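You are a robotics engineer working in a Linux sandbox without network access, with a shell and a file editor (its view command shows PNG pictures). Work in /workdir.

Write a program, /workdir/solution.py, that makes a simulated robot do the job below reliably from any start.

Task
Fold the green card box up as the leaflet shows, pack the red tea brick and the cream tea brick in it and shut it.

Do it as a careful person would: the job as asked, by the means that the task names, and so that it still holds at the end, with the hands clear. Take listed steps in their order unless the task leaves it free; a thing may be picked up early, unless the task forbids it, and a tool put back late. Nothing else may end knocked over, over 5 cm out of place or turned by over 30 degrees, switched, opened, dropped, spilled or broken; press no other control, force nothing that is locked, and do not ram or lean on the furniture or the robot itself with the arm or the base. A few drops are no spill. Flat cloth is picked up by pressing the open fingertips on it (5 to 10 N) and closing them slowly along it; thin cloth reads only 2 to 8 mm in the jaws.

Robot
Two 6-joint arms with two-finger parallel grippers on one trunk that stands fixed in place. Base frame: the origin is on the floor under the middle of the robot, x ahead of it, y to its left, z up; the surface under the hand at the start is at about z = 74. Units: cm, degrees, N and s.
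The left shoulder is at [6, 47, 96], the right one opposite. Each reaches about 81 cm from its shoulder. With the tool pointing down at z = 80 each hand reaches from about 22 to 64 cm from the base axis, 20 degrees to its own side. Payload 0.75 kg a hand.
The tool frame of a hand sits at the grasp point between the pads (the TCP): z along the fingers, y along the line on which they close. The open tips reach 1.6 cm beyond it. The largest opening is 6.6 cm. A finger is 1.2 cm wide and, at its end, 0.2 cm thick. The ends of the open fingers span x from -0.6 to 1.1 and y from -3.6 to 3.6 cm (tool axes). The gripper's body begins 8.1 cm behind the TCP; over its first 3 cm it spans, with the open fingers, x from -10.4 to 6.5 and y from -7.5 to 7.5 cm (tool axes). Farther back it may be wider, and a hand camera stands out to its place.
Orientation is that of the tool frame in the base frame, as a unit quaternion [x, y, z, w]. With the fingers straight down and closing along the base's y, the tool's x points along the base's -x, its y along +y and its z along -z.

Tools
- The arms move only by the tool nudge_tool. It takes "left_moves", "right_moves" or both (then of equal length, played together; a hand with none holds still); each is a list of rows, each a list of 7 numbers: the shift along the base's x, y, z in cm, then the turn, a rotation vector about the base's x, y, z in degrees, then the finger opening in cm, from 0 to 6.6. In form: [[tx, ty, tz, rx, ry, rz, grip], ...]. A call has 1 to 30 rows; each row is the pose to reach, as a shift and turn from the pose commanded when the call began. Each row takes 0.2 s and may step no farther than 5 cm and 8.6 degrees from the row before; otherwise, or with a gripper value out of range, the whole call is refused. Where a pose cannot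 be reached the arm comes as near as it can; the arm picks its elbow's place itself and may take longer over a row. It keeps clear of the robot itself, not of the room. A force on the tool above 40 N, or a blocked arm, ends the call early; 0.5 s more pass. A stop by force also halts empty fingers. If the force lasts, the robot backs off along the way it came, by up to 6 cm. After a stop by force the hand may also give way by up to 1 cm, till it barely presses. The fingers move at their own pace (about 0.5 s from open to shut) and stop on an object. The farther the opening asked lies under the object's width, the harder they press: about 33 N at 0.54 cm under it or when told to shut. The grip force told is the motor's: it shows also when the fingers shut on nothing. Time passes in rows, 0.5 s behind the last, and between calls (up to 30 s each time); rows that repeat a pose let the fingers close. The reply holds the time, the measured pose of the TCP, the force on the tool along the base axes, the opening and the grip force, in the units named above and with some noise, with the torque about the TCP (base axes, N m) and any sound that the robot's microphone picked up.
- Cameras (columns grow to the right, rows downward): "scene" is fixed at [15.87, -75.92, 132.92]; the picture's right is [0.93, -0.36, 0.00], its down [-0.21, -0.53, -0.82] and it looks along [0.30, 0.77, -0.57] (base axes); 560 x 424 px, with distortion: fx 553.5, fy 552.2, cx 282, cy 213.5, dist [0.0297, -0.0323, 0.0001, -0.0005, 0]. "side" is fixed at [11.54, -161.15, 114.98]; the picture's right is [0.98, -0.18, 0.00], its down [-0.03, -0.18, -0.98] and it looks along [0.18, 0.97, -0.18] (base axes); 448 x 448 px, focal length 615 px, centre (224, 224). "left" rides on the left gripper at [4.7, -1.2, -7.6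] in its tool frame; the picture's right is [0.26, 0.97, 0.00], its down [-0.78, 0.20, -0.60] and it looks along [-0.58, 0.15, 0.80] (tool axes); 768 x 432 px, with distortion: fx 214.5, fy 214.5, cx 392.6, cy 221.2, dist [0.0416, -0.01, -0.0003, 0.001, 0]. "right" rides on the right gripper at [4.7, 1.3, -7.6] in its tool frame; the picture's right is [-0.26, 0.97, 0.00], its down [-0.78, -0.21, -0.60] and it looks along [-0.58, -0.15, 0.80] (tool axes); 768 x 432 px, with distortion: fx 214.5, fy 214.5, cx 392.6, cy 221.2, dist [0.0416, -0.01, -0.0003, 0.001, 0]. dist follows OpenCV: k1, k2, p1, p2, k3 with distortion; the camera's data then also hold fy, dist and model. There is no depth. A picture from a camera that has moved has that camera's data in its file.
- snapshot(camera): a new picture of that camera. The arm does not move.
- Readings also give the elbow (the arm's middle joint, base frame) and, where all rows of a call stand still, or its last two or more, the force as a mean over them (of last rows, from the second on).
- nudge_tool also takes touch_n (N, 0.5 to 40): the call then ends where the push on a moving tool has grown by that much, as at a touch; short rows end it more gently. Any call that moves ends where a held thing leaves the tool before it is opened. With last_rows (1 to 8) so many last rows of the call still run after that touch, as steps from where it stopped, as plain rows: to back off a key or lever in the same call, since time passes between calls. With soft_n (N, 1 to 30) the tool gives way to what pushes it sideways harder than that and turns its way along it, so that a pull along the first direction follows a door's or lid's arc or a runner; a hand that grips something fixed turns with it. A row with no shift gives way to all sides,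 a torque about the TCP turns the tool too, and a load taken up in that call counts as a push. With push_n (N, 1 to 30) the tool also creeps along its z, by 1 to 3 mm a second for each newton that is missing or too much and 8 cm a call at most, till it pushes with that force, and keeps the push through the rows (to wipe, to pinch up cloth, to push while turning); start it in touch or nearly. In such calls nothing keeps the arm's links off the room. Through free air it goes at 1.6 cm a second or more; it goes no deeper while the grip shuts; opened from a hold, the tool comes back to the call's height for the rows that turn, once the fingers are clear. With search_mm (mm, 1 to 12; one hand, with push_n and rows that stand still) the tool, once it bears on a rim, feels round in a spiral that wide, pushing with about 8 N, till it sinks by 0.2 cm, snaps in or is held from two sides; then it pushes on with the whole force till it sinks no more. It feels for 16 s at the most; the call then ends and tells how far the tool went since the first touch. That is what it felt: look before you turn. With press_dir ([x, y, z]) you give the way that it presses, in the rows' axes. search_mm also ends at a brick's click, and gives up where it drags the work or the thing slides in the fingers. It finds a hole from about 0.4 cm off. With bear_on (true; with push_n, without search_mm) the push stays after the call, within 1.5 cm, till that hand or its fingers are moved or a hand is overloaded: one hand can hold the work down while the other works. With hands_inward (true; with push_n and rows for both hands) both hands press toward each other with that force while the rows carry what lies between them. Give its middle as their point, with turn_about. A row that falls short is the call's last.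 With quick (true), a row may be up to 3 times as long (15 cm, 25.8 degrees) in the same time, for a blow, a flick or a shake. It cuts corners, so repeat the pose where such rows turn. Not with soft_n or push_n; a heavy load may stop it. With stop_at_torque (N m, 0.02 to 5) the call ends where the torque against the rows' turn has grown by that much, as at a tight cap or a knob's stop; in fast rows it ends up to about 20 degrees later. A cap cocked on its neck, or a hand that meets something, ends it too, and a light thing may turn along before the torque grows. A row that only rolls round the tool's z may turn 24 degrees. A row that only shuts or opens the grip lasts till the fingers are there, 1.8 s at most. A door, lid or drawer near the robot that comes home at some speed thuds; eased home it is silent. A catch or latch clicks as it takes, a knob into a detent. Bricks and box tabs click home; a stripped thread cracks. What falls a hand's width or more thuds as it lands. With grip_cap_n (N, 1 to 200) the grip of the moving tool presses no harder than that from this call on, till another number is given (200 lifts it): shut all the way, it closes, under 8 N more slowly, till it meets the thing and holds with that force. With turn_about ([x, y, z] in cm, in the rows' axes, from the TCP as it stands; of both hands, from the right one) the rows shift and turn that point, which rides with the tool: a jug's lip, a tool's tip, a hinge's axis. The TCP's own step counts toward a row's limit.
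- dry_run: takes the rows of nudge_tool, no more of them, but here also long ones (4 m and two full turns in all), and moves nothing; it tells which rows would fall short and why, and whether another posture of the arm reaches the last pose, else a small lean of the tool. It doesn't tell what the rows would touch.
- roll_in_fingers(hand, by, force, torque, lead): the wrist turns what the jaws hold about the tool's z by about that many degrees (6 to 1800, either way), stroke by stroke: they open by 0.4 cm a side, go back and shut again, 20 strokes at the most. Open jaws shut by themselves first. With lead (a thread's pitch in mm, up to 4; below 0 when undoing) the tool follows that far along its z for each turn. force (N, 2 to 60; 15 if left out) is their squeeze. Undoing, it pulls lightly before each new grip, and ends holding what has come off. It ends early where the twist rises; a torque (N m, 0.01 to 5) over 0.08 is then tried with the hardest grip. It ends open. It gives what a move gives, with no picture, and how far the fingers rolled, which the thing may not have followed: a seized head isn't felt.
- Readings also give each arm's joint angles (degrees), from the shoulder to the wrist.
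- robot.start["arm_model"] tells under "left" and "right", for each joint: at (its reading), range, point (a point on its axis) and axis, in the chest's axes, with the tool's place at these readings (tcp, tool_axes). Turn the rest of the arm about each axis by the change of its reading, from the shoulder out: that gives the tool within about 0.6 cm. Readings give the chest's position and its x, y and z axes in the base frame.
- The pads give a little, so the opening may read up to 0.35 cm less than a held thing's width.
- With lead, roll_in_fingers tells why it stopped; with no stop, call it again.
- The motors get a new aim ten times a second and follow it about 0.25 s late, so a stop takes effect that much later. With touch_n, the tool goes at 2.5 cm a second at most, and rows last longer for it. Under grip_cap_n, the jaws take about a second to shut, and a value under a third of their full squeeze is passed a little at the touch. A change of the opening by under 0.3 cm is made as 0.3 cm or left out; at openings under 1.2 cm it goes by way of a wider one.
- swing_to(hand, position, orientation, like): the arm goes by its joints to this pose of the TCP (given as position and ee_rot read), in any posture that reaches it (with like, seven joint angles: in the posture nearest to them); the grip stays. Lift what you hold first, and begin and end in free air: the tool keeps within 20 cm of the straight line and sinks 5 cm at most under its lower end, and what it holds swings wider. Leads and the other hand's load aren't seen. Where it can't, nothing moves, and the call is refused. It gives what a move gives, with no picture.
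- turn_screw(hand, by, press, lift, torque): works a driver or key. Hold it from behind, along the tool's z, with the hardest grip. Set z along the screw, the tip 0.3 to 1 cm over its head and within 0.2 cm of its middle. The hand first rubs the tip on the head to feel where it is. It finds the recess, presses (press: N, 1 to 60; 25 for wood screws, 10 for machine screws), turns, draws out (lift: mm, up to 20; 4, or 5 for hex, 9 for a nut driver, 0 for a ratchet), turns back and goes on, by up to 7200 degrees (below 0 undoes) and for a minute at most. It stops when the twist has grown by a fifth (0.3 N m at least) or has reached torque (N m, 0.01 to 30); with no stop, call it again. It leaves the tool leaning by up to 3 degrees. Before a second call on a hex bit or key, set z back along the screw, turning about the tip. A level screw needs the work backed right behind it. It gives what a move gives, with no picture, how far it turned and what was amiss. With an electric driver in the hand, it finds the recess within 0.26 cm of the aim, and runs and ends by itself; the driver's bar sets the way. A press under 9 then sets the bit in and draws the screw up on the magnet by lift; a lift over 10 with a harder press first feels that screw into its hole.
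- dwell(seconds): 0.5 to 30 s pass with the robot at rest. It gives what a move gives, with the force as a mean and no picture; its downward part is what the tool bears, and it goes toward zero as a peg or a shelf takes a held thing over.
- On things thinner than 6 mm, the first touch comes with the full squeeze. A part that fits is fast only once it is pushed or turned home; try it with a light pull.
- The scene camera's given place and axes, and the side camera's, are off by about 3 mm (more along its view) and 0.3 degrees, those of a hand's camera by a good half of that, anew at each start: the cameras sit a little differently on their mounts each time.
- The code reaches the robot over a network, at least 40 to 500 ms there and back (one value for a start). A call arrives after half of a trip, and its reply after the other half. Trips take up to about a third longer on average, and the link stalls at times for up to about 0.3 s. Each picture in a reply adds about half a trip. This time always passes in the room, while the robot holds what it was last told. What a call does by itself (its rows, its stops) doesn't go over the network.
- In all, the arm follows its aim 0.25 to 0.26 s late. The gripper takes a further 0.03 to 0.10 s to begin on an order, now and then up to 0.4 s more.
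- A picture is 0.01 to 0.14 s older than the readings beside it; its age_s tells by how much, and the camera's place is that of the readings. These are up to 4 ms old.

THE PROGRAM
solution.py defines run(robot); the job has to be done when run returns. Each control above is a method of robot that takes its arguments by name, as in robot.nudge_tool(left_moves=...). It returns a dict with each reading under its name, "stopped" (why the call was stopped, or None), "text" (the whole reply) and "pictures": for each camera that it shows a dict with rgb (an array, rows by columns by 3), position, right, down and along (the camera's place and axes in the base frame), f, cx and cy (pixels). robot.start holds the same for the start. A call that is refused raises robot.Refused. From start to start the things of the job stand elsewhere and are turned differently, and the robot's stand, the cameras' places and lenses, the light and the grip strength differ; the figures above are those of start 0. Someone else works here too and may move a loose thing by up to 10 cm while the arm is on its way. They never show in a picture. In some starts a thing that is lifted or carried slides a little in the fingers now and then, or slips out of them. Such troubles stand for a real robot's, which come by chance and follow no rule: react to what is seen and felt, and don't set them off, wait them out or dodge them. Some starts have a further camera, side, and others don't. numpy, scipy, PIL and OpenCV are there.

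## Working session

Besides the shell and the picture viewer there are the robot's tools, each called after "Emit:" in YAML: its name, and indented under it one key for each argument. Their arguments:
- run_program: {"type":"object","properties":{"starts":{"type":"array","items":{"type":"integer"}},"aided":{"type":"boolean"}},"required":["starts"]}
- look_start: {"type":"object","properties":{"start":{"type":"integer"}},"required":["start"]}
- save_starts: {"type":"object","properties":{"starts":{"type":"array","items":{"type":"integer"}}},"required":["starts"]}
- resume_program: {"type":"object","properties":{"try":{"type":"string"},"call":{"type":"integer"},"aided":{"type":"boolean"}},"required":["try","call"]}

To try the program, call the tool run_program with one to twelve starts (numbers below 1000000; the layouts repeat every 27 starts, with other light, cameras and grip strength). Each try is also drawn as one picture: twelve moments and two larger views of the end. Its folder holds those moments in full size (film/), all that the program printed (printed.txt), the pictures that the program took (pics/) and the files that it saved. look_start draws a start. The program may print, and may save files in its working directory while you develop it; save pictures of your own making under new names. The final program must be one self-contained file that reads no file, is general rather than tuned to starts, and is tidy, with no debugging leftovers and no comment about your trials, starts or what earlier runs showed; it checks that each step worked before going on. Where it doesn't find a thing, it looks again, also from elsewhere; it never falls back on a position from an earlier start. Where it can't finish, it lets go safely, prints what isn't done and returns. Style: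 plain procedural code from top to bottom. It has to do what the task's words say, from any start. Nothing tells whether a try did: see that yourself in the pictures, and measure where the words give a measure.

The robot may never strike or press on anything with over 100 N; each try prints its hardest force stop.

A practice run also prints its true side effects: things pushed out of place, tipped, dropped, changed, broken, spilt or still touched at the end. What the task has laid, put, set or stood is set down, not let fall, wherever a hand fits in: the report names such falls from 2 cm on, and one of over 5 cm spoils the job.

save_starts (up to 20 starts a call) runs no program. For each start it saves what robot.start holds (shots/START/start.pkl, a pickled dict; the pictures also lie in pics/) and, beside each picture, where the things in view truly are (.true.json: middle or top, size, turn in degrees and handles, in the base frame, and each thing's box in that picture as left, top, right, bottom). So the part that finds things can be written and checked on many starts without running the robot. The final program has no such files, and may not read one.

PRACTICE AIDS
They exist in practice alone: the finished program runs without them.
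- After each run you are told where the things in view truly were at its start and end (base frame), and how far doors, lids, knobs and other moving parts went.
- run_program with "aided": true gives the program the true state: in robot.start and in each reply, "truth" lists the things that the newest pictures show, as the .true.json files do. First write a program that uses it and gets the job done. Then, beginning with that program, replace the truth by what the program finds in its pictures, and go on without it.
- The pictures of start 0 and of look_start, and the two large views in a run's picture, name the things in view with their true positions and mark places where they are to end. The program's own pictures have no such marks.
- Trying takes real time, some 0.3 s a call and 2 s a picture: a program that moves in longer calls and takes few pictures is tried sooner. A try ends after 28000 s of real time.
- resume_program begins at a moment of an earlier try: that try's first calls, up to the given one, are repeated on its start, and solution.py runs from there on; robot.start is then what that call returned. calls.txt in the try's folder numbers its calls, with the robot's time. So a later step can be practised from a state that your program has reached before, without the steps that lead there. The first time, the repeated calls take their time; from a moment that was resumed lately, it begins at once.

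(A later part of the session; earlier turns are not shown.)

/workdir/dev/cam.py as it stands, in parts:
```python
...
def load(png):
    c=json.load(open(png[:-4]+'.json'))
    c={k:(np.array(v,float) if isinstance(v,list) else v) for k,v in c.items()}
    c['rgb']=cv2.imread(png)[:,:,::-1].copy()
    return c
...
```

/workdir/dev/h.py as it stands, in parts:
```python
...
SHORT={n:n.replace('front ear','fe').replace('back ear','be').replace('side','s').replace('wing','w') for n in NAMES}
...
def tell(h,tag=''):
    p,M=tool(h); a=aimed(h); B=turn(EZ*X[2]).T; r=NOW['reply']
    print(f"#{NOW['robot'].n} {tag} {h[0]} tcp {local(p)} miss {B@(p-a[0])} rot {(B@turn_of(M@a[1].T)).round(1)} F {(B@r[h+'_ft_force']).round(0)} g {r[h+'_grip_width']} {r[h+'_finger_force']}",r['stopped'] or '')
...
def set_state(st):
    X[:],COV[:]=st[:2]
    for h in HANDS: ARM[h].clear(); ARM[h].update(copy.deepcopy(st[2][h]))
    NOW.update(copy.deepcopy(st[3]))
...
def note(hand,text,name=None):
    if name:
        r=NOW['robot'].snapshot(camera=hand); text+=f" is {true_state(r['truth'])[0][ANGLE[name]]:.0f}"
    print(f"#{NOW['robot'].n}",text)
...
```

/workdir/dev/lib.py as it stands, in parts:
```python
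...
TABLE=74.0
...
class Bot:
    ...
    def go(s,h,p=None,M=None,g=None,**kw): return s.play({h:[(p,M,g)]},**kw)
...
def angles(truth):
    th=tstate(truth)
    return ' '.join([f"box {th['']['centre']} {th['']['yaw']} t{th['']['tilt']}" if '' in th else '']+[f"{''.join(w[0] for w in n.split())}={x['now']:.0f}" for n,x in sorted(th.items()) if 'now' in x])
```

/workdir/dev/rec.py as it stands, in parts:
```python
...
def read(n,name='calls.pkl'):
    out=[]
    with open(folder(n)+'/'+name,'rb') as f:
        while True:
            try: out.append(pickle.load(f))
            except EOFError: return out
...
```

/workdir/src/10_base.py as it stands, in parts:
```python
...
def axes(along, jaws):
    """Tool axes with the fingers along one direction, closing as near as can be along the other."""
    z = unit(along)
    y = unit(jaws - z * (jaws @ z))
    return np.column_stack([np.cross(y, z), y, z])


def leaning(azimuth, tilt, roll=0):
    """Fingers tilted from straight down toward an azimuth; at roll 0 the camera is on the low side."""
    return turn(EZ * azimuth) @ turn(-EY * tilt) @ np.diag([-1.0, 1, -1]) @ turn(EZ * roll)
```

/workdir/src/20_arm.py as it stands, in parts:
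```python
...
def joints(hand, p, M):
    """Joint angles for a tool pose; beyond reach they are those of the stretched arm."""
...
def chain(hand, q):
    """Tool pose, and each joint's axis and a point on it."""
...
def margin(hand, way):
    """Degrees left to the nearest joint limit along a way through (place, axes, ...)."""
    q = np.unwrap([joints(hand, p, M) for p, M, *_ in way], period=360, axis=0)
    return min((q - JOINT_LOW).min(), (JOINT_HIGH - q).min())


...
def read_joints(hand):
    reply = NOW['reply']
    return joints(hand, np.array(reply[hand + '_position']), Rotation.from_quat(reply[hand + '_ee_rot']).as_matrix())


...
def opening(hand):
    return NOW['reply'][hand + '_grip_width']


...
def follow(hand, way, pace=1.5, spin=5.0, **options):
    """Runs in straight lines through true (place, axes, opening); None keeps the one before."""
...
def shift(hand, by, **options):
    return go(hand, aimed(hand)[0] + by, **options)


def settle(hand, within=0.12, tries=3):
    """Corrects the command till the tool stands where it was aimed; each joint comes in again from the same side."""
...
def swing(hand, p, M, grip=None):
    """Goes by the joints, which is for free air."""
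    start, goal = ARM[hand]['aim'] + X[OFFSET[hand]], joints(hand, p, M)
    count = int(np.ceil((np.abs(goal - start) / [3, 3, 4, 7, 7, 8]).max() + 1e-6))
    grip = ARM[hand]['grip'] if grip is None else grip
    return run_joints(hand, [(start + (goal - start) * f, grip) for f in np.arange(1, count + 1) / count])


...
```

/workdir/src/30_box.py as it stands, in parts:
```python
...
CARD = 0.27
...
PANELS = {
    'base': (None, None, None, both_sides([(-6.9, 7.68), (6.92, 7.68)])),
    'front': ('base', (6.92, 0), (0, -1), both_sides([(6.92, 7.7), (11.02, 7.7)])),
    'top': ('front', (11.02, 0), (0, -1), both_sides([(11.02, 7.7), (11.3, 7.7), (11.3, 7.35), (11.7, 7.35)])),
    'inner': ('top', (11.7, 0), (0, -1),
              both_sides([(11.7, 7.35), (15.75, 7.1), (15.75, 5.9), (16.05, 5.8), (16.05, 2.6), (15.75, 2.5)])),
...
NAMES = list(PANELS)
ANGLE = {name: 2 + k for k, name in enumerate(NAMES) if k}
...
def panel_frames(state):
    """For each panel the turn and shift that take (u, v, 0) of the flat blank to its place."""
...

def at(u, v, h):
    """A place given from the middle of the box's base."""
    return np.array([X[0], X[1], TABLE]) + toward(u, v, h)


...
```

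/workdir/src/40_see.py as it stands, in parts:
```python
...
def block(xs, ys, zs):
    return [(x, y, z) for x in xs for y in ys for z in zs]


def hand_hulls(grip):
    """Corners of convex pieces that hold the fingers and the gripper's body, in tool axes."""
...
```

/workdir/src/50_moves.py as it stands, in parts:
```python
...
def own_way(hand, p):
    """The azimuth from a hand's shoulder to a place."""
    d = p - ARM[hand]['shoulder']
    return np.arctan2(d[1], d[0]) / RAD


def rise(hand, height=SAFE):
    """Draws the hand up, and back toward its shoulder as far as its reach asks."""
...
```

```bash
cd /workdir; cat dev/h.py; cat src/40_see.py; cat dev/show.py dev/trace.py
```

```text
"""dev harness: loads src/*.py into one namespace"""
import sys,glob,pickle,time; sys.path.insert(0,'/workdir/dev')
for _f in sorted(glob.glob('/workdir/src/*.py')): exec(compile(open(_f).read(),_f,'exec'))
from rec import Rec,read,unpack,pack
import lib
np.set_printoptions(precision=2,suppress=True,linewidth=200)
TN={'front':'front wall','top':'wall top','inner':'inner wall','back':'back wall','lid':'lid','flap':'lid flap'}
for m,w in (('+','right'),('-','left')): TN.update({'side'+m:w+' side','front ear'+m:w+' front ear','back ear'+m:w+' back ear','wing'+m:w+' lid wing'})
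SHORT={n:n.replace('front ear','fe').replace('back ear','be').replace('side','s').replace('wing','w') for n in NAMES}
def true_state(truth,x=None):
    """box state from truth (nan where not listed)"""
    th=lib.tstate(truth); s=np.full(17,np.nan)
    for n,t in TN.items():
        if t in th: s[ANGLE[n]]=th[t]['now']
    P=[(PANELS[n][1],th[TN[n]]['pivot']) for n in ('front','back','side+','side-') if TN[n] in th]
    if '' in th: P.append(((0,0),th['']['centre']))
    if len(P)>=2:
        a=np.array([complex(*p[0]) for p in P]); b=np.array([complex(*p[1][:2]) for p in P])
        r=((b-b.mean())*(a-a.mean()).conj()).sum(); r/=abs(r); c=b.mean()-r*a.mean(); s[:3]=c.real,c.imag,np.degrees(np.angle(r))
    return s,(th['']['tilt'],th['']['centre'][2]) if '' in th else None
def fmt(s): return f"({s[0]:.2f},{s[1]:.2f},{s[2]:.1f}) "+' '.join(f"{SHORT[n]}={s[ANGLE[n]]:.0f}" for n in NAMES[1:] if abs(s[ANGLE[n]])>=1.5)
def peek(tag='',cams=('scene',),use=False):
    s=np.full(17,np.nan); t=None
    for c in cams:
        r=NOW['robot'].snapshot(camera=c); s1,t1=true_state(r['truth']); s=np.where(np.isnan(s),s1,s); t=t or t1
    print(f"#{NOW['robot'].n} {tag} TRUE",fmt(s),'' if t is None or (t[0]==0 and t[1]<74.25) else f'tilt {t}')
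    if use: X[:17]=np.where(np.isnan(s),X[:17],s)
    return s
def local(p): return turn(EZ*X[2]).T@(p-at(0,0,0))
def tell(h,tag=''):
    p,M=tool(h); a=aimed(h); B=turn(EZ*X[2]).T; r=NOW['reply']
    print(f"#{NOW['robot'].n} {tag} {h[0]} tcp {local(p)} miss {B@(p-a[0])} rot {(B@turn_of(M@a[1].T)).round(1)} F {(B@r[h+'_ft_force']).round(0)} g {r[h+'_grip_width']} {r[h+'_finger_force']}",r['stopped'] or '')
def draw(view,state,sc=1):
    im=cv2.resize(np.ascontiguousarray(view['rgb'][:,:,::-1]),None,fx=sc,fy=sc,interpolation=cv2.INTER_CUBIC); m=cv2.resize(view['hidden'],None,fx=sc,fy=sc)
    im[(m>0)&(cv2.erode(m,np.ones((3,3),'u1'))==0)]=(255,128,0)
    for p in (edges_in_view(view,state)[1]+0.5)*sc-0.5: cv2.circle(im,(int(p[0]*16),int(p[1]*16)),16,(0,0,255),-1,cv2.LINE_AA,4)
    return im
import copy
def snap_state(): return copy.deepcopy((X,COV,ARM,{k:(pack(v) if k=='reply' else v) for k,v in NOW.items() if k not in ('robot','view','views')}))
def set_state(st):
    X[:],COV[:]=st[:2]
    for h in HANDS: ARM[h].clear(); ARM[h].update(copy.deepcopy(st[2][h]))
    NOW.update(copy.deepcopy(st[3]))
def mark(name):
    n=NOW['robot'].n; print(f'== mark {name} call {n}')
    with open('marks.pkl','ab') as f: pickle.dump((name,n,snap_state()),f)
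def restore(robot,run,name):
    _,n,st=[m for m in read(run,'marks.pkl') if m[0]==name][-1]
    set_state(st); NOW['robot']=Rec(robot,n)
_send=send
def send(*a,**k):
    r=_send(*a,**k)
    if not r: print(f"#{NOW['robot'].n} !! ended early:",NOW['reply']['stopped'],[v for k,v in NOW['reply'].items() if 'out of reach' in k])
    with open('marks.pkl','ab') as f: pickle.dump((NOW['robot'].n,NOW['robot'].n,snap_state()),f)
    return r
def ang(name,cam='left'):
    r=NOW['robot'].snapshot(camera=cam); s=true_state(r['truth'])[0]; X[:17]=np.where(np.isnan(s),X[:17],s); return s[ANGLE[name]]
def look(hand):
    peek('look',(hand,),use=True)
def note(hand,text,name=None):
    if name:
        r=NOW['robot'].snapshot(camera=hand); text+=f" is {true_state(r['truth'])[0][ANGLE[name]]:.0f}"
    print(f"#{NOW['robot'].n}",text)
def calibrate():
    s=true_state(NOW['robot'].start['truth'])[0]
    X[:17]=np.nan_to_num(s); COV[:17,:17]=np.diag(np.r_[.03,.03,.1,[.05]*14]**2)
    for h,o in (('right','left'),('left','right')):
        park(o)
        for u,d,skew,roll,tilt in ((0,20,0,0,0),(4,19,-25,80,20),(-4,19,25,-80,20)):
            update(look_at(h,at(u,0,0),d,skew,roll,tilt))
# ---------------------------------------------------------------- seeing

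def take(name):
    picture = NOW['robot'].snapshot(camera=name)['pictures'][name]
    return make_view(name, picture)


def make_view(name, picture):
    """A picture with its camera's data and with the arms' readings."""
    left, _, right = np.linalg.svd(np.column_stack([picture['right'], picture['down'], picture['along']]))
    smooth = cv2.GaussianBlur(picture['rgb'].astype('f4'), (0, 0), 0.7)
    green = (smooth[..., 1] - 0.5 * (smooth[..., 0] + smooth[..., 2])) / (smooth[..., 1] + 12)
    view = dict(name=name, rgb=picture['rgb'], green=green, place=np.array(picture['position'], float), axes=left @ right,
                focal=np.array([picture['f'], picture.get('fy', picture['f'])]), middle=np.array([picture['cx'], picture['cy']]),
                dist=picture.get('dist', np.zeros(5)), joints={hand: read_joints(hand) for hand in HANDS})
    view['hidden'] = robot_mask(view)
    return view


def camera_pose(view, state):
    """The camera's true place and axes, and how it moves with each unknown (turn in rad, shift at the origin)."""
    name, place, M = view['name'], view['place'], view['axes']
    moves = np.zeros((6, len(state)))
    if name in HANDS:
        p0, M0 = chain(name, view['joints'][name])[:2]
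        p1, M1, axis, point = chain(name, view['joints'][name] + state[OFFSET[name]])
        place, M = p1 + M1 @ M0.T @ (place - p0), M1 @ M0.T @ M
        moves[:, OFFSET[name]] = np.vstack([axis.T, np.cross(point, axis).T]) * RAD
    mount = state[MOUNT[name]]
    moves[:, MOUNT[name]] = np.block([[np.zeros((3, 3)), M * RAD], [M, np.cross(place, M.T).T * RAD]])
    if len(state) > len(X):
        moves[:, len(X):] = moves[:, MOUNT[name]]
        mount = mount + state[len(X):]
    return place + M @ mount[:3], M @ turn(mount[3:]), moves


def project(view, camera, points):
    d = (points - camera[0]) @ camera[1]
    x, y = d[..., 0] / np.maximum(d[..., 2], 1e-3), d[..., 1] / np.maximum(d[..., 2], 1e-3)
    k1, k2, p1, p2, k3 = view['dist']
    r2 = np.minimum(x * x + y * y, 4.6)
    bulge = 1 + k1 * r2 + k2 * r2 ** 2 + k3 * r2 ** 3
    return view['middle'] + view['focal'] * np.stack([x * bulge + 2 * p1 * x * y + p2 * (r2 + 2 * x * x),
                                                      y * bulge + p1 * (r2 + 2 * y * y) + 2 * p2 * x * y], -1)


def block(xs, ys, zs):
    return [(x, y, z) for x in xs for y in ys for z in zs]


def hand_hulls(grip):
    """Corners of convex pieces that hold the fingers and the gripper's body, in tool axes."""
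    hulls = []
    for side in (1, -1):
        cuts = [block(xs, side * (grip / 2 + np.array(ys)), [z]) for z, xs, ys in (
            (1.5, (-0.15, 1.05), (-0.08, 0.15)), (-4.0, (-1.3, 2.3), (0.15, 2.2)),
            (-5.2, (-1.5, 3.05), (0.15, 2.6)), (-8.3, (-1.6, 3.05), (0.2, 2.7)))]
        hulls += [cuts[0] + cuts[1], cuts[1] + cuts[2] + cuts[3]]
    hulls += [block((-3.0, 3.0), (-7.5, 7.5), (-8.1, -11.0)), block((-3.0, 3.0), (-4.0, 4.0), (-11.0, -20.0)),
              block((-10.4, -3.0), (-2.5, 2.5), (-8.6, -14.5)), block((3.0, 6.5), (-2.8, 2.8), (-7.4, -12.0))]
    return [np.array(hull) for hull in hulls]


def robot_mask(view):
    """Where the robot's own parts may be in the picture."""
    camera, hulls = camera_pose(view, X), []
    for hand in HANDS:
        p, M, _, point = chain(hand, view['joints'][hand] + X[OFFSET[hand]])
        pieces = [p + hull @ M.T for hull in hand_hulls(opening(hand))]
        cube = np.array(block(*[(-3.0, 3.0)] * 3))
        links = [np.vstack([a + cube, b + cube]) for a, b in (point[1:3], point[2:4])]
        hulls += pieces[:4] if hand == view['name'] else pieces + links
    mask = np.zeros(view['green'].shape, 'u1')
    for hull in hulls:
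        i, j = np.triu_indices(len(hull), 1)
        f = np.linspace(0, 1, 7)[:, None, None]
        points = (hull[i] * (1 - f) + hull[j] * f).reshape(-1, 3)
        points = points[(points - camera[0]) @ camera[1][:, 2] > 0.3]
        if len(points) > 2:
            cv2.fillConvexPoly(mask, cv2.convexHull(np.clip(project(view, camera, points), -3000, 3000).astype('i4')), 1)
    return cv2.dilate(mask, np.ones((9, 9), 'u1'))


def edges_in_view(view, state):
    """The cut edges that the camera sees: their panel, pixel, outward normal and its change with each unknown."""
    camera = camera_pose(view, state)
    turns, shifts = panel_frames(state)
    eye = np.einsum('kji,kj->ki', turns, camera[0] - shifts)
    face = np.sign(eye[:, 2]) * CARD / 2
    own = turns[EDGE_PANEL]
    points = np.einsum('nij,nj->ni', own, np.column_stack([EDGE_POINT, face[EDGE_PANEL]])) + shifts[EDGE_PANEL]
    out = np.einsum('nij,nj->ni', own[:, :, :2], EDGE_OUT)
    pixels = project(view, camera, points)
    slope = (project(view, camera, points[:, None] + 0.01 * np.eye(3)) - pixels[:, None]) / 0.01
    normal = np.einsum('ni,nij->nj', np.cross(own[:, :, 2], out), slope)[:, ::-1] * [-1, 1]
    normal /= np.linalg.norm(normal, axis=1, keepdims=True) + 1e-9
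    width = np.einsum('ni,nij,nj->n', out, slope, normal)
    normal *= np.sign(width)[:, None]
    seen = ((points - camera[0]) @ camera[1][:, 2] > 1.5) & (np.abs(width) > 0.9)
    seen &= (pixels > 3).all(1) & (pixels < np.array(view['green'].shape[::-1]) - 4).all(1)
    seen[seen] = view['hidden'][pixels[seen, 1].astype(int), pixels[seen, 0].astype(int)] == 0
    for k, name in enumerate(NAMES):
        local = (points - shifts[k]) @ turns[k]
        near, far = eye[k, 2] - face[k], local[:, 2] - face[k]
        behind = np.flatnonzero(seen & (EDGE_PANEL != k) & (far * near < -0.02 * abs(near)))
        if len(behind):
            crossing = eye[k, :2] + (local[behind, :2] - eye[k, :2]) * (near / (near - far[behind]))[:, None]
            seen[behind[inside(PANELS[name][3], crossing)]] = False
    moves = -camera[2]
    moves[3:5, :2] = np.eye(2)
    moves[:, 2] = np.r_[EZ, np.cross(shifts[0], EZ)] * RAD
    for k, name in enumerate(NAMES[1:], 1):
        axis = turns[k] @ [*PANELS[name][2], 0]
        moves[:, 2 + k] = np.r_[axis, np.cross(shifts[k] + turns[k] @ [*PANELS[name][1], 0], axis)] * RAD
    pull = np.einsum('nij,nj->ni', slope[seen], normal[seen])
    change = np.hstack([np.cross(points[seen], pull), pull]) @ moves
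    change[:, 3:17] *= MOVED_BY[EDGE_PANEL[seen]]
    return EDGE_PANEL[seen], pixels[seen], normal[seen], change


def find_edges(view, pixels, normal, reach):
    """How far along each normal the green ends, and whether it does so within reach."""
    step = 0.5 if reach.max() < 12 else 1.0
    k = round(1.5 / step)
    along = np.arange(-reach.max() - 2.5, reach.max() + 2.6, step)
    line = (pixels[:, None] + along[None, :, None] * normal[:, None]).astype('f4')
    green = cv2.remap(view['green'], line[..., 0], line[..., 1], cv2.INTER_LINEAR, borderMode=cv2.BORDER_REPLICATE)
    hidden = cv2.remap(view['hidden'], line[..., 0], line[..., 1], cv2.INTER_NEAREST, borderValue=1) > 0
    fall, along = green[:, :-2 * k] - green[:, 2 * k:], along[k:-k]
    fall[hidden[:, :-2 * k] | hidden[:, 2 * k:]] = 0
    peak = (fall >= np.roll(fall, 1, 1)) & (fall > np.roll(fall, -1, 1)) & (fall > 0.05) & (green[:, :-2 * k] > 0.075)
    score = np.where(peak & (np.abs(along) <= reach[:, None]), np.minimum(fall, 0.125), 0)
    score *= np.exp(-0.7 * (along / reach[:, None]) ** 2)
    best, rows = np.clip(score.argmax(1), 1, len(along) - 2), np.arange(len(pixels))
    a, b, c = fall[rows, best - 1], fall[rows, best], fall[rows, best + 1]
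    return along[best] + step * np.clip(0.5 * (a - c) / np.minimum(a - 2 * b + c, -1e-6), -0.5, 0.5), score[rows, best] > 0


def fit(view, guess):
    """Fits the model's edges to one picture. Gives the state, its covariance, and the edges met and seen."""
    prior = np.r_[X, np.zeros(6)]
    cov = np.diag(np.r_[np.zeros(len(X)), [0.03] * 3, [0.08] * 3] ** 2)
    cov[:len(X), :len(X)] = COV
    weight = np.linalg.inv(cov)
    state, info = np.r_[guess, np.zeros(6)], weight
    for share in (1, 0.7, 0.5, 0.3, 0.15, 0.07, 0, 0):
        panel, pixels, normal, change = edges_in_view(view, state)
        if len(panel) < 10:
            return X, COV, np.zeros(len(NAMES)), np.ones(len(NAMES))
        reach = np.clip(2.2 * share * np.sqrt(((change @ cov) * change).sum(1)), 3, 50)
        offset, found = find_edges(view, pixels, normal, reach)
        step, spread = np.zeros(len(state)), np.maximum(reach / 4, 0.6)
        for _ in range(4):
            trust = found / (1 + ((offset - change @ step) / spread) ** 2) ** 2 / (2 * spread) ** 2
            info = change.T @ (trust[:, None] * change) + weight
            step = np.linalg.solve(info, change.T @ (trust * offset) - weight @ (state - prior))
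        state = state + step
    met = found & (np.abs(offset - change @ step) < 1.2)
    return (state[:len(X)], np.linalg.inv(info)[:len(X), :len(X)],
            np.bincount(panel[met], minlength=len(NAMES)), np.bincount(panel, minlength=len(NAMES)))


def update(view, tries=6):
    """Improves what is known by a picture, if the model fits it."""
    chance, spread, best = np.random.default_rng(0), np.linalg.cholesky(COV), None
    for k in range(tries):
        result = fit(view, X + (spread @ chance.normal(size=len(X)) if k else 0))
        if best is None or result[2].sum() > best[2].sum():
            best = result
        if best[2].sum() > 0.75 * best[3].sum():
            break
    good = best[2].sum() > max(0.45 * best[3].sum(), 15)
    if good:
        X[:], COV[:] = best[0], (best[1] + best[1].T) / 2
    NOW['fit'] = best[2], best[3]
    return good


def doubt(index, by):
    """Allows for a change in part of the state."""
    index = np.arange(len(X))[index]
    COV[index, index] += np.square(by)


import sys; sys.path.insert(0,'/workdir/dev')
from rec import *
# show.py RUN cams idx... [-s scale] [-c cols] [-r x0,y0,x1,y1] [-f firstcall]
a=sys.argv[1:]
def opt(k,d):
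    if k in a:
        i=a.index(k); v=a[i+1]; del a[i:i+2]; return v
    return d
sc=float(opt('-s',1)); cols=int(opt('-c',2)); crop=opt('-r',None); out=opt('-o','/workdir/v.png'); first=int(opt('-f',0)); last=int(opt('-l',99999))
L=[(n,x) for n,x in enumerate(read(a[0])) if x[0]=='snapshot' and x[1]['camera'] in a[1].split(',') and first<=n<=last]
if a[2:]: L=[(n,x) for n,x in L if str(n) in a[2:]]
ims=[]
for n,x in L:
    cam=x[1]['camera']; im=unpack(x[2])['pictures'][cam]['rgb'][:,:,::-1]
    if cam in('left','right'): im=im[::-1,::-1]
    if crop: x0,y0,x1,y1=map(int,crop.split(',')); im=im[y0:y1,x0:x1]
    im=cv2.resize(im,None,fx=sc,fy=sc,interpolation=cv2.INTER_CUBIC if sc>1 else cv2.INTER_AREA)
    cv2.putText(im,f'#{n}',(4,16),0,0.55,(0,255,255),2); ims.append(im)
H=max(i.shape[0] for i in ims); Wd=max(i.shape[1] for i in ims)
ims=[cv2.copyMakeBorder(i,0,H-i.shape[0],0,Wd-i.shape[1],0) for i in ims]
while len(ims)%cols: ims.append(ims[0]*0)
cv2.imwrite(out,np.vstack([np.hstack(ims[i:i+cols]) for i in range(0,len(ims),cols)]))
print([n for n,x in L])
import sys; sys.path.insert(0,'/workdir/dev')
from h import *
# trace.py RUN first last [hand]
run,a,b=sys.argv[1],int(sys.argv[2]),int(sys.argv[3]); h=(sys.argv[4:] or ['left'])[0]
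for name,n,st in read(run,'marks.pkl'):
    if name==n and a<=n<=b:
        set_state(st); p,M=tool(h); g=opening(h); A=aimed(h); B=turn(EZ*X[2]).T; r=NOW['reply']
        f=lambda v:'('+','.join(f'{x:.2f}' for x in v)+')'
        print(n,'-',f(local(p+M@tip_of(-1,g))),'+',f(local(p+M@tip_of(1,g))),'g',g,'f',r[h+'_finger_force'],'miss',f(B@(p-A[0])),'rot',(B@turn_of(M@A[1].T)).round(1),'F',(B@r[h+'_ft_force']).round(0),'ask',(B@ARM[h]['push']).round(0))
```

```bash
cd /workdir; cat dev/rec.py; head -40 runs/034_start20/printed.txt; python dev/trace.py 34 166 182; ls start0/pics runs/034_start20 runs/034_start20/film
```

```text
import pickle,glob,os,json,sys,io,cv2,numpy as np,time
def pack(r):
    r=dict(r)
    if r.get('pictures'): r['pictures']={k:dict(v,rgb=cv2.imencode('.png',v['rgb'],[cv2.IMWRITE_PNG_COMPRESSION,1])[1]) for k,v in r['pictures'].items()}
    return r
def unpack(r):
    r=dict(r)
    if r.get('pictures'): r['pictures']={k:dict(v,rgb=cv2.imdecode(v['rgb'],1)) for k,v in r['pictures'].items()}
    return r
def folder(n):
    n=str(n).split('_'); return sorted(glob.glob(f'/workdir/runs/{int(n[0]):03d}_start'+(n[1] if n[1:] else '*')))[0]
def read(n,name='calls.pkl'):
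    out=[]
    with open(folder(n)+'/'+name,'rb') as f:
        while True:
            try: out.append(pickle.load(f))
            except EOFError: return out
class Rec:
    """records every reply; numbering goes on from n"""
    def __init__(s,robot,n=0):
        s.rb=robot; s.Refused=robot.Refused; s.n=n; s.f=open('calls.pkl','wb'); s.start=robot.start
        for k in range(n): s.keep(('old',{},{}))
        s.keep(('start',{},pack(s.start)))
    def keep(s,x): pickle.dump(x,s.f); s.f.flush()
    def __getattr__(s,name):
        def call(**kw):
            r=getattr(s.rb,name)(**kw); s.n+=1; s.keep((name,kw,pack(r))); return r
        return call
#24 look TRUE (39.12,12.74,-76.7)  
#26 look TRUE (39.12,12.74,-76.7)  
#38 prise side- rest 0 a 1.2 lean -3.3 span 5.35 got (5.07, np.float64(-0.28))->3.04 f 0.0 is 19
#42 look TRUE (39.76,12.80,-76.3) s-=19 
#51 prise side- rest 19 a 1.9 lean -1.4 span 5.80 got (5.46, np.float64(-0.14))->3.71 f 7.2 is 66
#55 look TRUE (40.88,12.96,-76.7) s-=37 
#56 !! ended early: None ["row 6 (row 6: the arm would meet the robot's body; short by 0.5 cm and 5.0 degrees)"]
#57 !! ended early: None ["row 1 (row 1: the arm would meet the robot's body; short by 1.7 cm and 5.0 degrees)"]
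#59 !! ended early: None ["row 1 (row 1: the arm would meet the robot's body; short by 2.2 cm and 6.0 degrees)"]
#60 bend side- rest 37 r 1.9 got 0.0->0.0 F [1.3, -0.9, 1.9] want 125 is 37
#64 look TRUE (40.14,12.72,-77.9) s-=28 
#73 prise side- rest 28 a 2.1 lean -1.4 span 5.80 got (5.58, np.float64(-0.15))->2.81 f 0.5 is 109
#77 look TRUE (40.60,12.68,-77.7) s-=55 
#85 bend side- rest 55 r 1.1 got 0.2->0.2 F [-3.6, 1.2, 10.7] want 143 is 141
#89 look TRUE (40.72,12.72,-77.9) s-=81 
== mark side- call 89
#97 look TRUE (38.34,15.90,-50.0) s-=81 
#99 look TRUE (38.34,15.90,-50.0) s-=81 
#111 prise side+ rest 0 a 1.2 lean -2.4 span 5.36 got (5.19, np.float64(-0.22))->2.65 f 0.1 is 1
#115 look TRUE (38.30,15.70,-49.2) s-=81 
#128 prise side+ rest 1 a 1.3 lean -2.4 span 5.41 got (5.26, np.float64(-0.24))->3.94 f 2.0 is 45
#132 look TRUE (37.76,15.18,-48.8) s+=22 s-=81 
#139 prise side+ rest 22 a 1.9 lean -1.4 span 5.80 got (5.66, np.float64(-0.15))->2.57 f 0.0 is 113
#143 look TRUE (37.66,14.96,-48.6) s+=58 s-=81 
#150 bend side+ rest 58 r 1.1 got 0.2->0.2 F [-1.3, 3.4, 11.6] want 141 is 140
#154 look TRUE (37.74,15.04,-47.8) s+=80 s-=81 
== mark side+ call 154
#163 look TRUE (41.96,14.08,-61.8) s+=80 s-=80 
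#165 look TRUE (41.96,14.08,-61.8) s+=80 s-=80 
#170 !! ended early: None ["row 1 (row 1: the arm would meet the robot's body; short by 0.4 cm and 0.0 degrees)"]
#171 !! ended early: None ["row 1 (row 1: the arm would meet the robot's body; short by 1.4 cm and 2.0 degrees)"]
#175 !! ended early: None ["row 1 (row 1: the arm would meet the robot's body; short by 0.9 cm and 1.0 degrees)"]
#176 !! ended early: stopped in row 2 (left hand): the force on the tool passed its limit at 56 N (the readings are from after the stop); the commanded pose is now the measured one []
#178 prise wing- rest 0 a 1.2 lean -4.2 span 4.56 got (4.41, np.float64(-0.33))->1.83 f 0.0 is 1
#182 look TRUE (42.10,14.02,-62.4) s+=80 s-=80 
#193 prise wing- rest 1 a 1.3 lean -5.2 span 4.62 got (4.13, np.float64(-0.35))->2.92 f 12.7 is 48
#197 look TRUE (43.08,14.00,-63.5) s+=80 s-=80 w-=24 
#203 prise wing- rest 24 a 2.7 lean -1.4 span 5.77 got (5.46, np.float64(-0.13))->2.22 f 1.2 is 131
#207 look TRUE (43.26,14.00,-63.7) s+=80 s-=80 w-=70 
#213 bend wing- rest 70 r 1.1 got 0.2->0.2 F [-10.4, 1.7, 19.4] want 145 is 143
166 - (-18.39,-11.09,0.33) + (-18.40,-5.86,0.86) g 5.26 f 0.0 miss (0.01,0.13,-0.33) rot [0.2 0.3 0.1] F [1. 1. 1.] ask [0. 0. 0.]
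167 - (-18.29,-11.15,0.78) + (-18.29,-5.92,1.31) g 5.26 f 0.0 miss (0.11,0.07,0.12) rot [ 0.2  0.  -0. ] F [1. 1. 2.] ask [0. 0. 0.]
168 - (-18.45,-11.28,0.57) + (-18.46,-6.04,1.07) g 5.26 f 0.1 miss (-0.06,-0.05,-0.10) rot [-0.1 -0.2  0.1] F [0. 0. 2.] ask [0. 0. 0.]
169 - (-18.39,-11.16,0.70) + (-18.39,-5.92,1.19) g 5.26 f 0.0 miss (0.02,0.08,0.02) rot [-0.1  0.2  0. ] F [0. 1. 1.] ask [0. 0. 0.]
170 - (-18.46,-11.26,0.34) + (-18.43,-6.03,0.87) g 5.26 f 0.1 miss (0.00,0.00,0.00) rot [0. 0. 0.] F [2. 2. 1.] ask [0. 0. 0.]
171 - (-18.48,-11.30,0.32) + (-18.47,-6.07,0.84) g 5.26 f 0.0 miss (0.00,0.00,0.00) rot [0. 0. 0.] F [1. 0. 1.] ask [0. 0. 0.]
172 - (-18.68,-11.41,-0.11) + (-18.63,-6.16,0.24) g 5.26 f 0.1 miss (-0.24,-0.17,-0.12) rot [-0.   0.5 -0.5] F [-3. -1. 19.] ask [ 0.  0. -6.]
173 - (-18.68,-11.41,-0.04) + (-18.64,-6.16,0.24) g 5.26 f 0.1 miss (-0.24,-0.18,-0.04) rot [ 0.2  0.6 -0.5] F [-6. -3. 24.] ask [ 0.  0. -6.]
174 - (-18.65,-11.39,-0.07) + (-18.62,-6.17,0.25) g 5.23 f 0.0 miss (-0.22,-0.16,-0.01) rot [-0.3  0.7 -0.2] F [-4. -2. 14.] ask [ 0.  0. -3.]
175 - (-18.65,-11.38,-0.08) + (-18.63,-6.16,0.24) g 5.23 f 0.0 miss (0.00,0.00,0.00) rot [0. 0. 0.] F [-4. -3. 21.] ask [0. 0. 0.]
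176 - (-18.55,-10.49,-0.05) + (-18.55,-6.10,0.28) g 4.41 f 0.1 miss (0.00,0.00,0.00) rot [0. 0. 0.] F [ 1. -1.  0.] ask [0. 0. 0.]
177 - (-18.58,-7.82,1.86) + (-18.58,-6.46,0.64) g 1.83 f 0.0 miss (-0.16,0.02,-0.20) rot [ 0.3  0.4 -0.2] F [-2. -3.  2.] ask [0. 0. 0.]
179 - (-18.61,-11.62,3.40) + (-18.61,-6.36,0.35) g 6.08 f 0.1 miss (-0.20,0.16,-0.05) rot [-0.1  0.1 -0.2] F [1. 3. 8.] ask [ 0.  0. -5.]
180 - (-18.51,-11.73,3.91) + (-18.54,-6.39,0.84) g 6.16 f 0.1 miss (-0.12,0.08,-0.05) rot [0.2 0.4 0.1] F [-0.  1. -2.] ask [0. 0. 0.]
181 - (-18.50,-10.64,6.22) + (-18.50,-4.17,6.24) g 6.47 f 0.0 miss (-0.09,0.09,-0.04) rot [0.1 0.4 0. ] F [ 2.  2. -2.] ask [0. 0. 0.]
runs/034_start20:
calls.pkl
calls.txt
film
film.png
marks.pkl
pics
printed.txt
solution.py

runs/034_start20/film:
00_58s.png
01_76s.png
02_98s.png
03_117s.png
04_141s.png
05_171s.png
06_212s.png
07_255s.png
08_302s.png
09_354s.png
10_437s.png
11_496s.png

start0/pics:
000_left.json
000_left.png
000_right.json
000_right.png
000_scene.json
000_scene.png
000_side.json
000_side.png
```

View /workdir/start0/pics/000_scene.png

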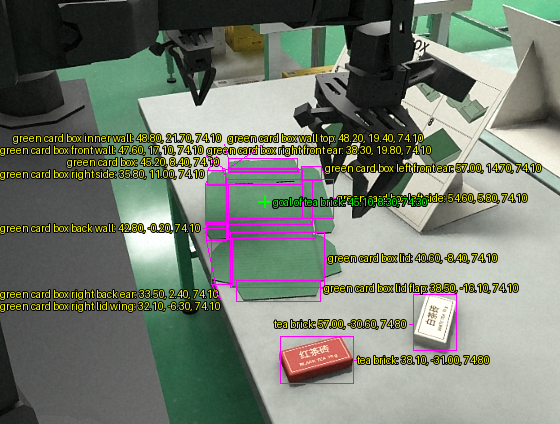

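```bash
cd /workdir
cat > dev/t5.py <<'E'
import sys; sys.path.insert(0,'/workdir/dev')
from h import *
calls=read(34)
for name,n,st in read(34,'marks.pkl'):
    if name==n and n in (55,56,57,58,59,166,169,170,171,172,175,176,190):
        set_state(st); p,M=chain('left',read_joints('left'))[:2]
        H=np.vstack([p+h@M.T for h in hand_hulls(opening('left'))[4:]])
        d=np.linalg.norm(np.maximum(np.c_[H[:,0]-17,H[:,2]-83],0),axis=1); k=d.argmin()
        print(n,p,M[:,2],M[:,0],'near',H[k],k//8,d[k].round(2), 'wrist',p-20*M[:,2])
print(calls[56][2]['text'][:900])
E
python dev/t5.py; python - <<'E'
import pickle
s=pickle.load(open('/workdir/shots/0/start.pkl','rb'))
print([k for k in s]); print(s['text'][:1500] if 'text' in s else '')
E
```

```text
56 [29.08 10.62 79.99] [ 0.54  0.17 -0.83] [-0.27  0.96  0.02] near [17.93 10.57 82.55] 0 0.93 wrist [18.37  7.3  96.55]
57 [29.04 10.65 79.96] [ 0.54  0.17 -0.82] [-0.26  0.96  0.02] near [17.88 10.64 82.47] 0 0.88 wrist [18.23  7.3  96.45]
58 [29.04 10.67 79.94] [ 0.54  0.17 -0.83] [-0.27  0.96  0.02] near [17.88 10.63 82.46] 0 0.88 wrist [18.26  7.28 96.44]
59 [29.01 10.65 79.94] [ 0.54  0.17 -0.83] [-0.27  0.96  0.02] near [17.85 10.61 82.46] 0 0.85 wrist [18.23  7.26 96.44]
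166 [25.7  26.5  76.22] [ 0.07  0.07 -1.  ] [-0.5   0.86  0.02] near [17.2  24.81 83.68] 0 0.71 wrist [24.39 25.18 96.13]
169 [25.65 26.46 76.57] [ 0.06  0.06 -1.  ] [-0.5   0.86  0.02] near [17.18 24.81 84.08] 0 1.1 wrist [24.43 25.23 96.49]
170 [25.53 26.46 76.23] [ 0.07  0.07 -1.  ] [-0.5   0.87  0.02] near [17.02 24.83 83.69] 0 0.69 wrist [24.21 25.14 96.14]
171 [25.48 26.47 76.21] [ 0.07  0.07 -1.  ] [-0.5   0.87  0.02] near [16.97 24.81 83.67] 0 0.67 wrist [24.17 25.15 96.12]
172 [25.34 26.57 75.7 ] [ 0.04  0.05 -1.  ] [-0.49  0.87  0.03] near [17.05 25.05 83.44] 0 0.44 wrist [24.63 25.5  95.66]
175 [25.37 26.56 75.72] [ 0.03  0.05 -1.  ] [-0.5   0.87  0.03] near [17.14 25.03 83.52] 0 0.54 wrist [24.79 25.56 95.69]
176 [25.81 26.72 75.75] [ 0.04  0.05 -1.  ] [-0.5   0.86  0.02] near [17.47 25.15 83.43] 0 0.64 wrist [24.94 25.7  95.71]
190 [25.73 26.82 75.67] [ 0.05  0.06 -1.  ] [-0.5   0.87  0.03] near [17.36 25.22 83.3 ] 0 0.47 wrist [24.79 25.61 95.61]
time_s: 106.3
left_position: [29.08, 10.62, 79.99]
left_ee_rot: [0.58, 0.76, 0.239, 0.17]
left_ft_force: [0.8, -0.4, 2.3]
left_wrist_torque: [-0.01, 0.05, -0.05]
left_grip_width: 3.16
left_finger_force: 0.0
left_joint angles: [72.7, 32.0, 0.0, 104.5, -44.5, 53.1, 28.5]
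left_elbow: [12.2, 26.99, 118.29]
left hand out of reach, approached as far as the arm can: row 6 (row 6: the arm would meet the robot's body; short by 0.5 cm and 5.0 degrees)
right_position: [30.0, -30.97, 98.21]
right_ee_rot: [-0.313, 0.949, -0.022, -0.006]
right_ft_force: [0.6, 1.3, -1.0]
right_wrist_torque: [0.02, 0.0, 0.01]
right_grip_width: 6.59
right_finger_force: 0.2
right_joint angles: [35.3, -10.2, 0.0, 116.4, -2.4, 75.2, -0.7]
right_elbow: [6.52, -46.68, 126.59]
left joints allow a turn about the tool's z of: [10.0, -140.0]
chest position: [-0.02, -0.02, 96.0]
chest axes: [[1.0, 0.0, 0.0], [0.0, 1.0, 0.0], [0.0,
['stopped', 'text', 'time_s', 'left_position', 'left_ee_rot', 'left_ft_force', 'left_wrist_torque', 'left_grip_width', 'left_finger_force', 'left_joint angles', 'left_elbow', 'right_position', 'right_ee_rot', 'right_ft_force', 'right_wrist_torque', 'right_grip_width', 'right_finger_force', 'right_joint angles', 'right_elbow', 'chest position', 'chest axes', 'pictures', 'arm_model']
time_s: 0.0
left_position: [33.3, 11.74, 97.66]
left_ee_rot: [0.002, 1.0, 0.008, -0.006]
left_ft_force: [0.2, -0.6, 0.3]
left_wrist_torque: [0.03, 0.06, 0.0]
left_grip_width: 6.59
left_finger_force: 0.1
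left_joint angles: [52.2, 19.0, 0.0, 80.2, 0.0, 82.0, 52.0]
left_elbow: [15.5, 34.81, 122.39]
right_position: [40.6, -31.46, 101.76]
right_ee_rot: [-0.001, 1.0, -0.004, -0.009]
right_ft_force: [-0.7, 0.5, 0.4]
right_wrist_torque: [0.01, 0.01, 0.02]
right_grip_width: 6.59
right_finger_force: 0.1
right_joint angles: [24.2, 5.1, 0.0, 91.9, 0.0, 84.2, 24.1]
right_elbow: [13.8, -43.5, 125.4]
chest position: [0.02, 0.01, 95.98]
chest axes: [[1.0, -0.0004, 0.0], [0.0004, 1.0, 0.0], [0.0, 0.0, 1.0]]
```

View /workdir/runs/034_start20/film/11_496s.png

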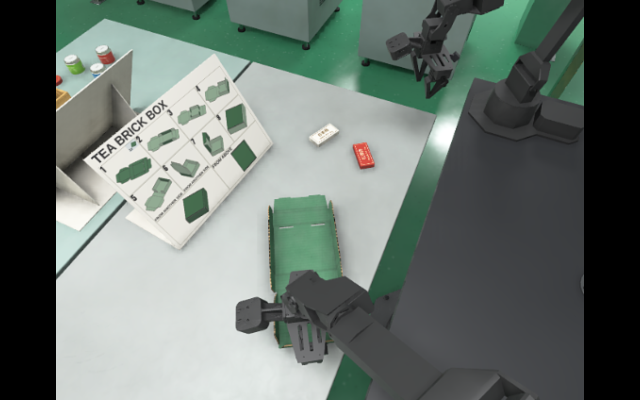

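```bash
cd /workdir; cat > src/45_room.py <<'E'
# ---------------------------------------------------------------- keeping clear

PLATE = np.array([17.0, 83.0])  # how far ahead and how high the robot's own stand reaches
BODY = np.array([[(-1.5, -4.0, -8.1), (3.0, 4.0, -4.5)], [(-3.0, -7.5, -11.0), (3.0, 7.5, -8.1)],
                 [(-3.0, -4.0, -23.0), (3.0, 4.0, -11.0)], [(-10.4, -2.5, -14.5), (-3.0, 2.5, -8.6)],
                 [(3.0, -2.8, -12.0), (6.5, 2.8, -7.4)]])
BODY_POINTS = np.array([point for low, high in BODY for point in block(*np.linspace(low, high, 3).T)])


def gap_to_body(pose, points):
    """How far the nearest of some points is from a gripper's body."""
    local = ((points - pose[0]) @ pose[1])[:, None]
    return np.linalg.norm(local - np.clip(local, BODY[:, 0], BODY[:, 1]), axis=2).min()


def forearm(hand, pose):
    return np.linspace(*chain(hand, joints(hand, *pose[:2]))[3][2:4], 7)


def gap_between(hand, pose, other_pose):
    """How far apart the two arms are."""
    poses = {hand: pose, other(hand): other_pose}
    bodies = [poses[name][0] + BODY_POINTS @ poses[name][1].T for name in HANDS]
    links = [forearm(name, poses[name]) for name in HANDS]
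    return min(np.linalg.norm(links[0][:, None] - links[1], axis=2).min() - 7,
               *(min(gap_to_body(poses[name], bodies[1 - k]), gap_to_body(poses[name], links[1 - k]) - 3.5)
                 for k, name in enumerate(HANDS)))


def other(hand):
    return HANDS[1 - HANDS.index(hand)]


def room(hand, way, other_way=()):
    """What a way has to spare, in cm or in pairs of degrees; below 0 it will not do."""
    points = np.vstack([p + BODY_POINTS @ M.T for p, M, *_ in way])
    spare = [margin(hand, way) / 2, np.linalg.norm(np.maximum(points[:, ::2] - PLATE, 0), axis=1).min() - 1.8,
             points[:, 2].min() - TABLE - 0.8]
    if min(spare) > 0:
        spare += [gap_between(hand, pose, other_pose) - 2.5 for pose in way for other_pose in other_way]
    return min(spare)
E
python - <<'E'
import re
p='/workdir/src/30_box.py'; s=open(p).read()
s=s.replace('''def at(u, v, h):''','''def on_panel(name, spot, angles=()):
    """A spot of the flat blank where it would be with some creases at other angles, and its panel's axes."""
    state = X.copy()
    for crease in angles:
        state[ANGLE[crease]] = angles[crease]
    turns, shifts = panel_frames(state)
    k = NAMES.index(name)
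    return turns[k] @ [*spot, 0] + shifts[k], turns[k]


def at(u, v, h):''')
open(p,'w').write(s)
E
cat > src/62_ears.py <<'E'
# ---------------------------------------------------------------- holding the card down, folding the ears

def pin_pose(hand, spot, roll):
    """Shut fingertips on a place, leaning no more than the reach asks."""
    for tilt in range(0, 46, 3):
        M = leaning(own_way(hand, spot), tilt, roll)
        pose = spot - M @ TIP + EZ * 0.5 * np.sin(tilt * RAD) * abs(np.cos(roll * RAD)), M, 0.0
        if margin(hand, [pose, (pose[0] + EZ * 6, M)]) > 4:
            break
    return pose


def plan_pin(hand, spots, other_way):
    """The best way for a hand to press on one of some spots while the other works: its room and its pose."""
    poses = [pin_pose(hand, at(u, v, CARD), roll) for u, v in spots for roll in (0, 180)]
    return max(((min(room(hand, [pose], other_way), 2) - 0.01 * k, pose) for k, pose in enumerate(poses)),
               key=lambda plan: plan[0])


def pin(hand, pose, force):
    p, M, grip = pose
    rise(hand, TABLE + 10)
    swing(hand, p + EZ * 8, M, grip)
    ARM[hand]['spot'] = TIP
    go(hand, p + EZ * 0.5, pace=2.0, rest=0)
    go(hand, p, push=-EZ * force)


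def unpin(hand):
    go(hand, push=(0, 0, 0), rest=0)
    shift(hand, EZ * 9, pace=2.0)


def pinching(name, spot, along, flip, grip, angles, back=0.0):
    """Tool pose with the fingers on either face of a panel; spot and along are given on the flat blank."""
    place, own = on_panel(name, spot, angles)
    M = axes(own @ [*along, 0], flip * own[:, 2])
    return place - M @ (TIP + EZ * back), M, grip


def on_ear(name, flip, angle, grip, back=0.0):
    u, v = PANELS[name][1]
    return pinching(name, (u + 3.0 * np.sign(u), 10.0 * np.sign(v)), (0, -np.sign(v)), flip, grip, {name: angle}, back)


def ear_way(name, flip):
    return [on_ear(name, flip, angle, 0) for angle in range(0, 151, 30)] + [on_ear(name, flip, 0, 0, 5)]


def fold_ear(hand, name, flip, goal):
    """Pinches an ear from above and rolls it round its crease."""
    rest = X[ANGLE[name]]
    rise(hand, TABLE + 9)
    swing(hand, *on_ear(name, flip, rest, 2.4, 5))
    go(hand, *on_ear(name, flip, rest, 2.4, 2.2))
    settle(hand, 0.2)
    go(hand, *on_ear(name, flip, rest, 2.4))
    go(hand, grip=0)
    caught=opening(hand)
    follow(hand, [on_ear(name, flip, angle, 0) for angle in np.arange(rest, goal, 7)[1:]] + [on_ear(name, flip, goal, 0)],
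           spin=8, rest=4)
    note(hand, f'ear {name} got {caught}->{opening(hand)} want {goal}', name); tell(hand)
    back = 0.59 * goal - 3
    follow(hand, [on_ear(name, flip, angle, 0) for angle in np.linspace(goal, back, 9)[1:]], spin=8, rest=0)
    go(hand, grip=2.4)
    go(hand, *on_ear(name, flip, back, 2.4, 5), pace=2.0)
E
cat > dev/t6.py <<'E'
import sys; sys.path.insert(0,'/workdir/dev')
from h import *
st=[m for m in read(34,'marks.pkl') if m[0]=='side+'][-1][2]; set_state(st)
FRONT=[(13.5,0),(13.5,-5),(13.5,5),(9,-4),(9,4)]; BACK=[(-2,0),(-9,0),(-14,0),(-14,5),(-20,0)]
for pose in ((37.7,15,-48),(38,16,-50),(40,13,-50),(42,11,-50),(43,9,-50),(42,12,-70),(40,10,-85),(42,5,-90)):
    X[:3]=pose; out=[]
    for name in ('front ear+','front ear-','back ear+','back ear-'):
        r=[]
        for hand in HANDS:
            best=(-9,)
            for flip in (1,-1):
                way=ear_way(name,flip); a=room(hand,way)
                if a>0: b,p=plan_pin(other(hand),FRONT if hand=='left' else BACK,way); a=min(a,b); best=max(best,(round(float(a),1),flip,tuple(local(p[0]+p[1]@TIP)[:2].round().astype(int).tolist())))
                else: best=max(best,(round(float(a),1),flip))
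            r.append(best)
        out.append(f'{SHORT[name]} L{r[0]} R{r[1]}')
    print(pose,' | '.join(out))
E
time python dev/t6.py
```

```text
(37.7, 15, -48) fe+ L(-0.8, -1) R(-6.5, 1) | fe- L(-5.6, -1, (13, -5)) R(-1.8, 1) | be+ L(2.0, -1, (14, 0)) R(-6.5, -1) | be- L(0.2, 1, (14, 0)) R(-6.3, -1)
(38, 16, -50) fe+ L(-0.1, 1, (9, 4)) R(-6.5, 1) | fe- L(-0.1, 1, (9, 4)) R(-6.1, 1) | be+ L(2.0, -1, (14, 0)) R(-6.5, -1) | be- L(0.2, 1, (14, 0)) R(-6.3, -1)
(40, 13, -50) fe+ L(-0.6, 1) R(-6.5, 1) | fe- L(-1.2, -1) R(-0.1, 1) | be+ L(2.0, -1, (14, 0)) R(-6.5, -1) | be- L(1.1, 1, (14, 0)) R(-6.3, -1)
(42, 11, -50) fe+ L(-6.3, 1) R(-6.5, 1) | fe- L(-4.1, -1) R(1.1, 1, (-20, 0)) | be+ L(2.0, -1, (14, 0)) R(-6.5, -1) | be- L(1.6, 1, (14, 0)) R(-6.3, -1)
(43, 9, -50) fe+ L(-6.3, 1) R(-6.5, 1) | fe- L(-6.3, 1) R(1.5, 1, (-20, 0)) | be+ L(2.0, -1, (14, 0)) R(-6.5, -1) | be- L(1.4, 1, (14, 0)) R(-6.2, -1)
(42, 12, -70) fe+ L(-6.3, 1) R(-6.5, 1) | fe- L(-5.7, 1, (13, 5)) R(-0.5, 1) | be+ L(2.0, -1, (14, 0)) R(-6.5, -1) | be- L(2.0, 1, (14, 0)) R(-6.4, -1)
(40, 10, -85) fe+ L(-6.4, 1) R(-6.4, 1) | fe- L(-3.1, 1, (14, 5)) R(1.9, 1, (-20, 0)) | be+ L(2.0, -1, (14, -5)) R(-6.5, -1) | be- L(1.0, -1, (14, 5)) R(-6.4, -1)
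(42, 5, -90) fe+ L(-6.4, 1) R(-6.3, 1) | fe- L(-2.5, 1, (14, 5)) R(1.9, 1, (-20, 0)) | be+ L(-1.9, -1) R(-6.5, -1) | be- L(1.0, -1, (14, 5)) R(-6.4, -1)
real	0m2.231s
user	0m1.803s
sys	0m0.125s
```

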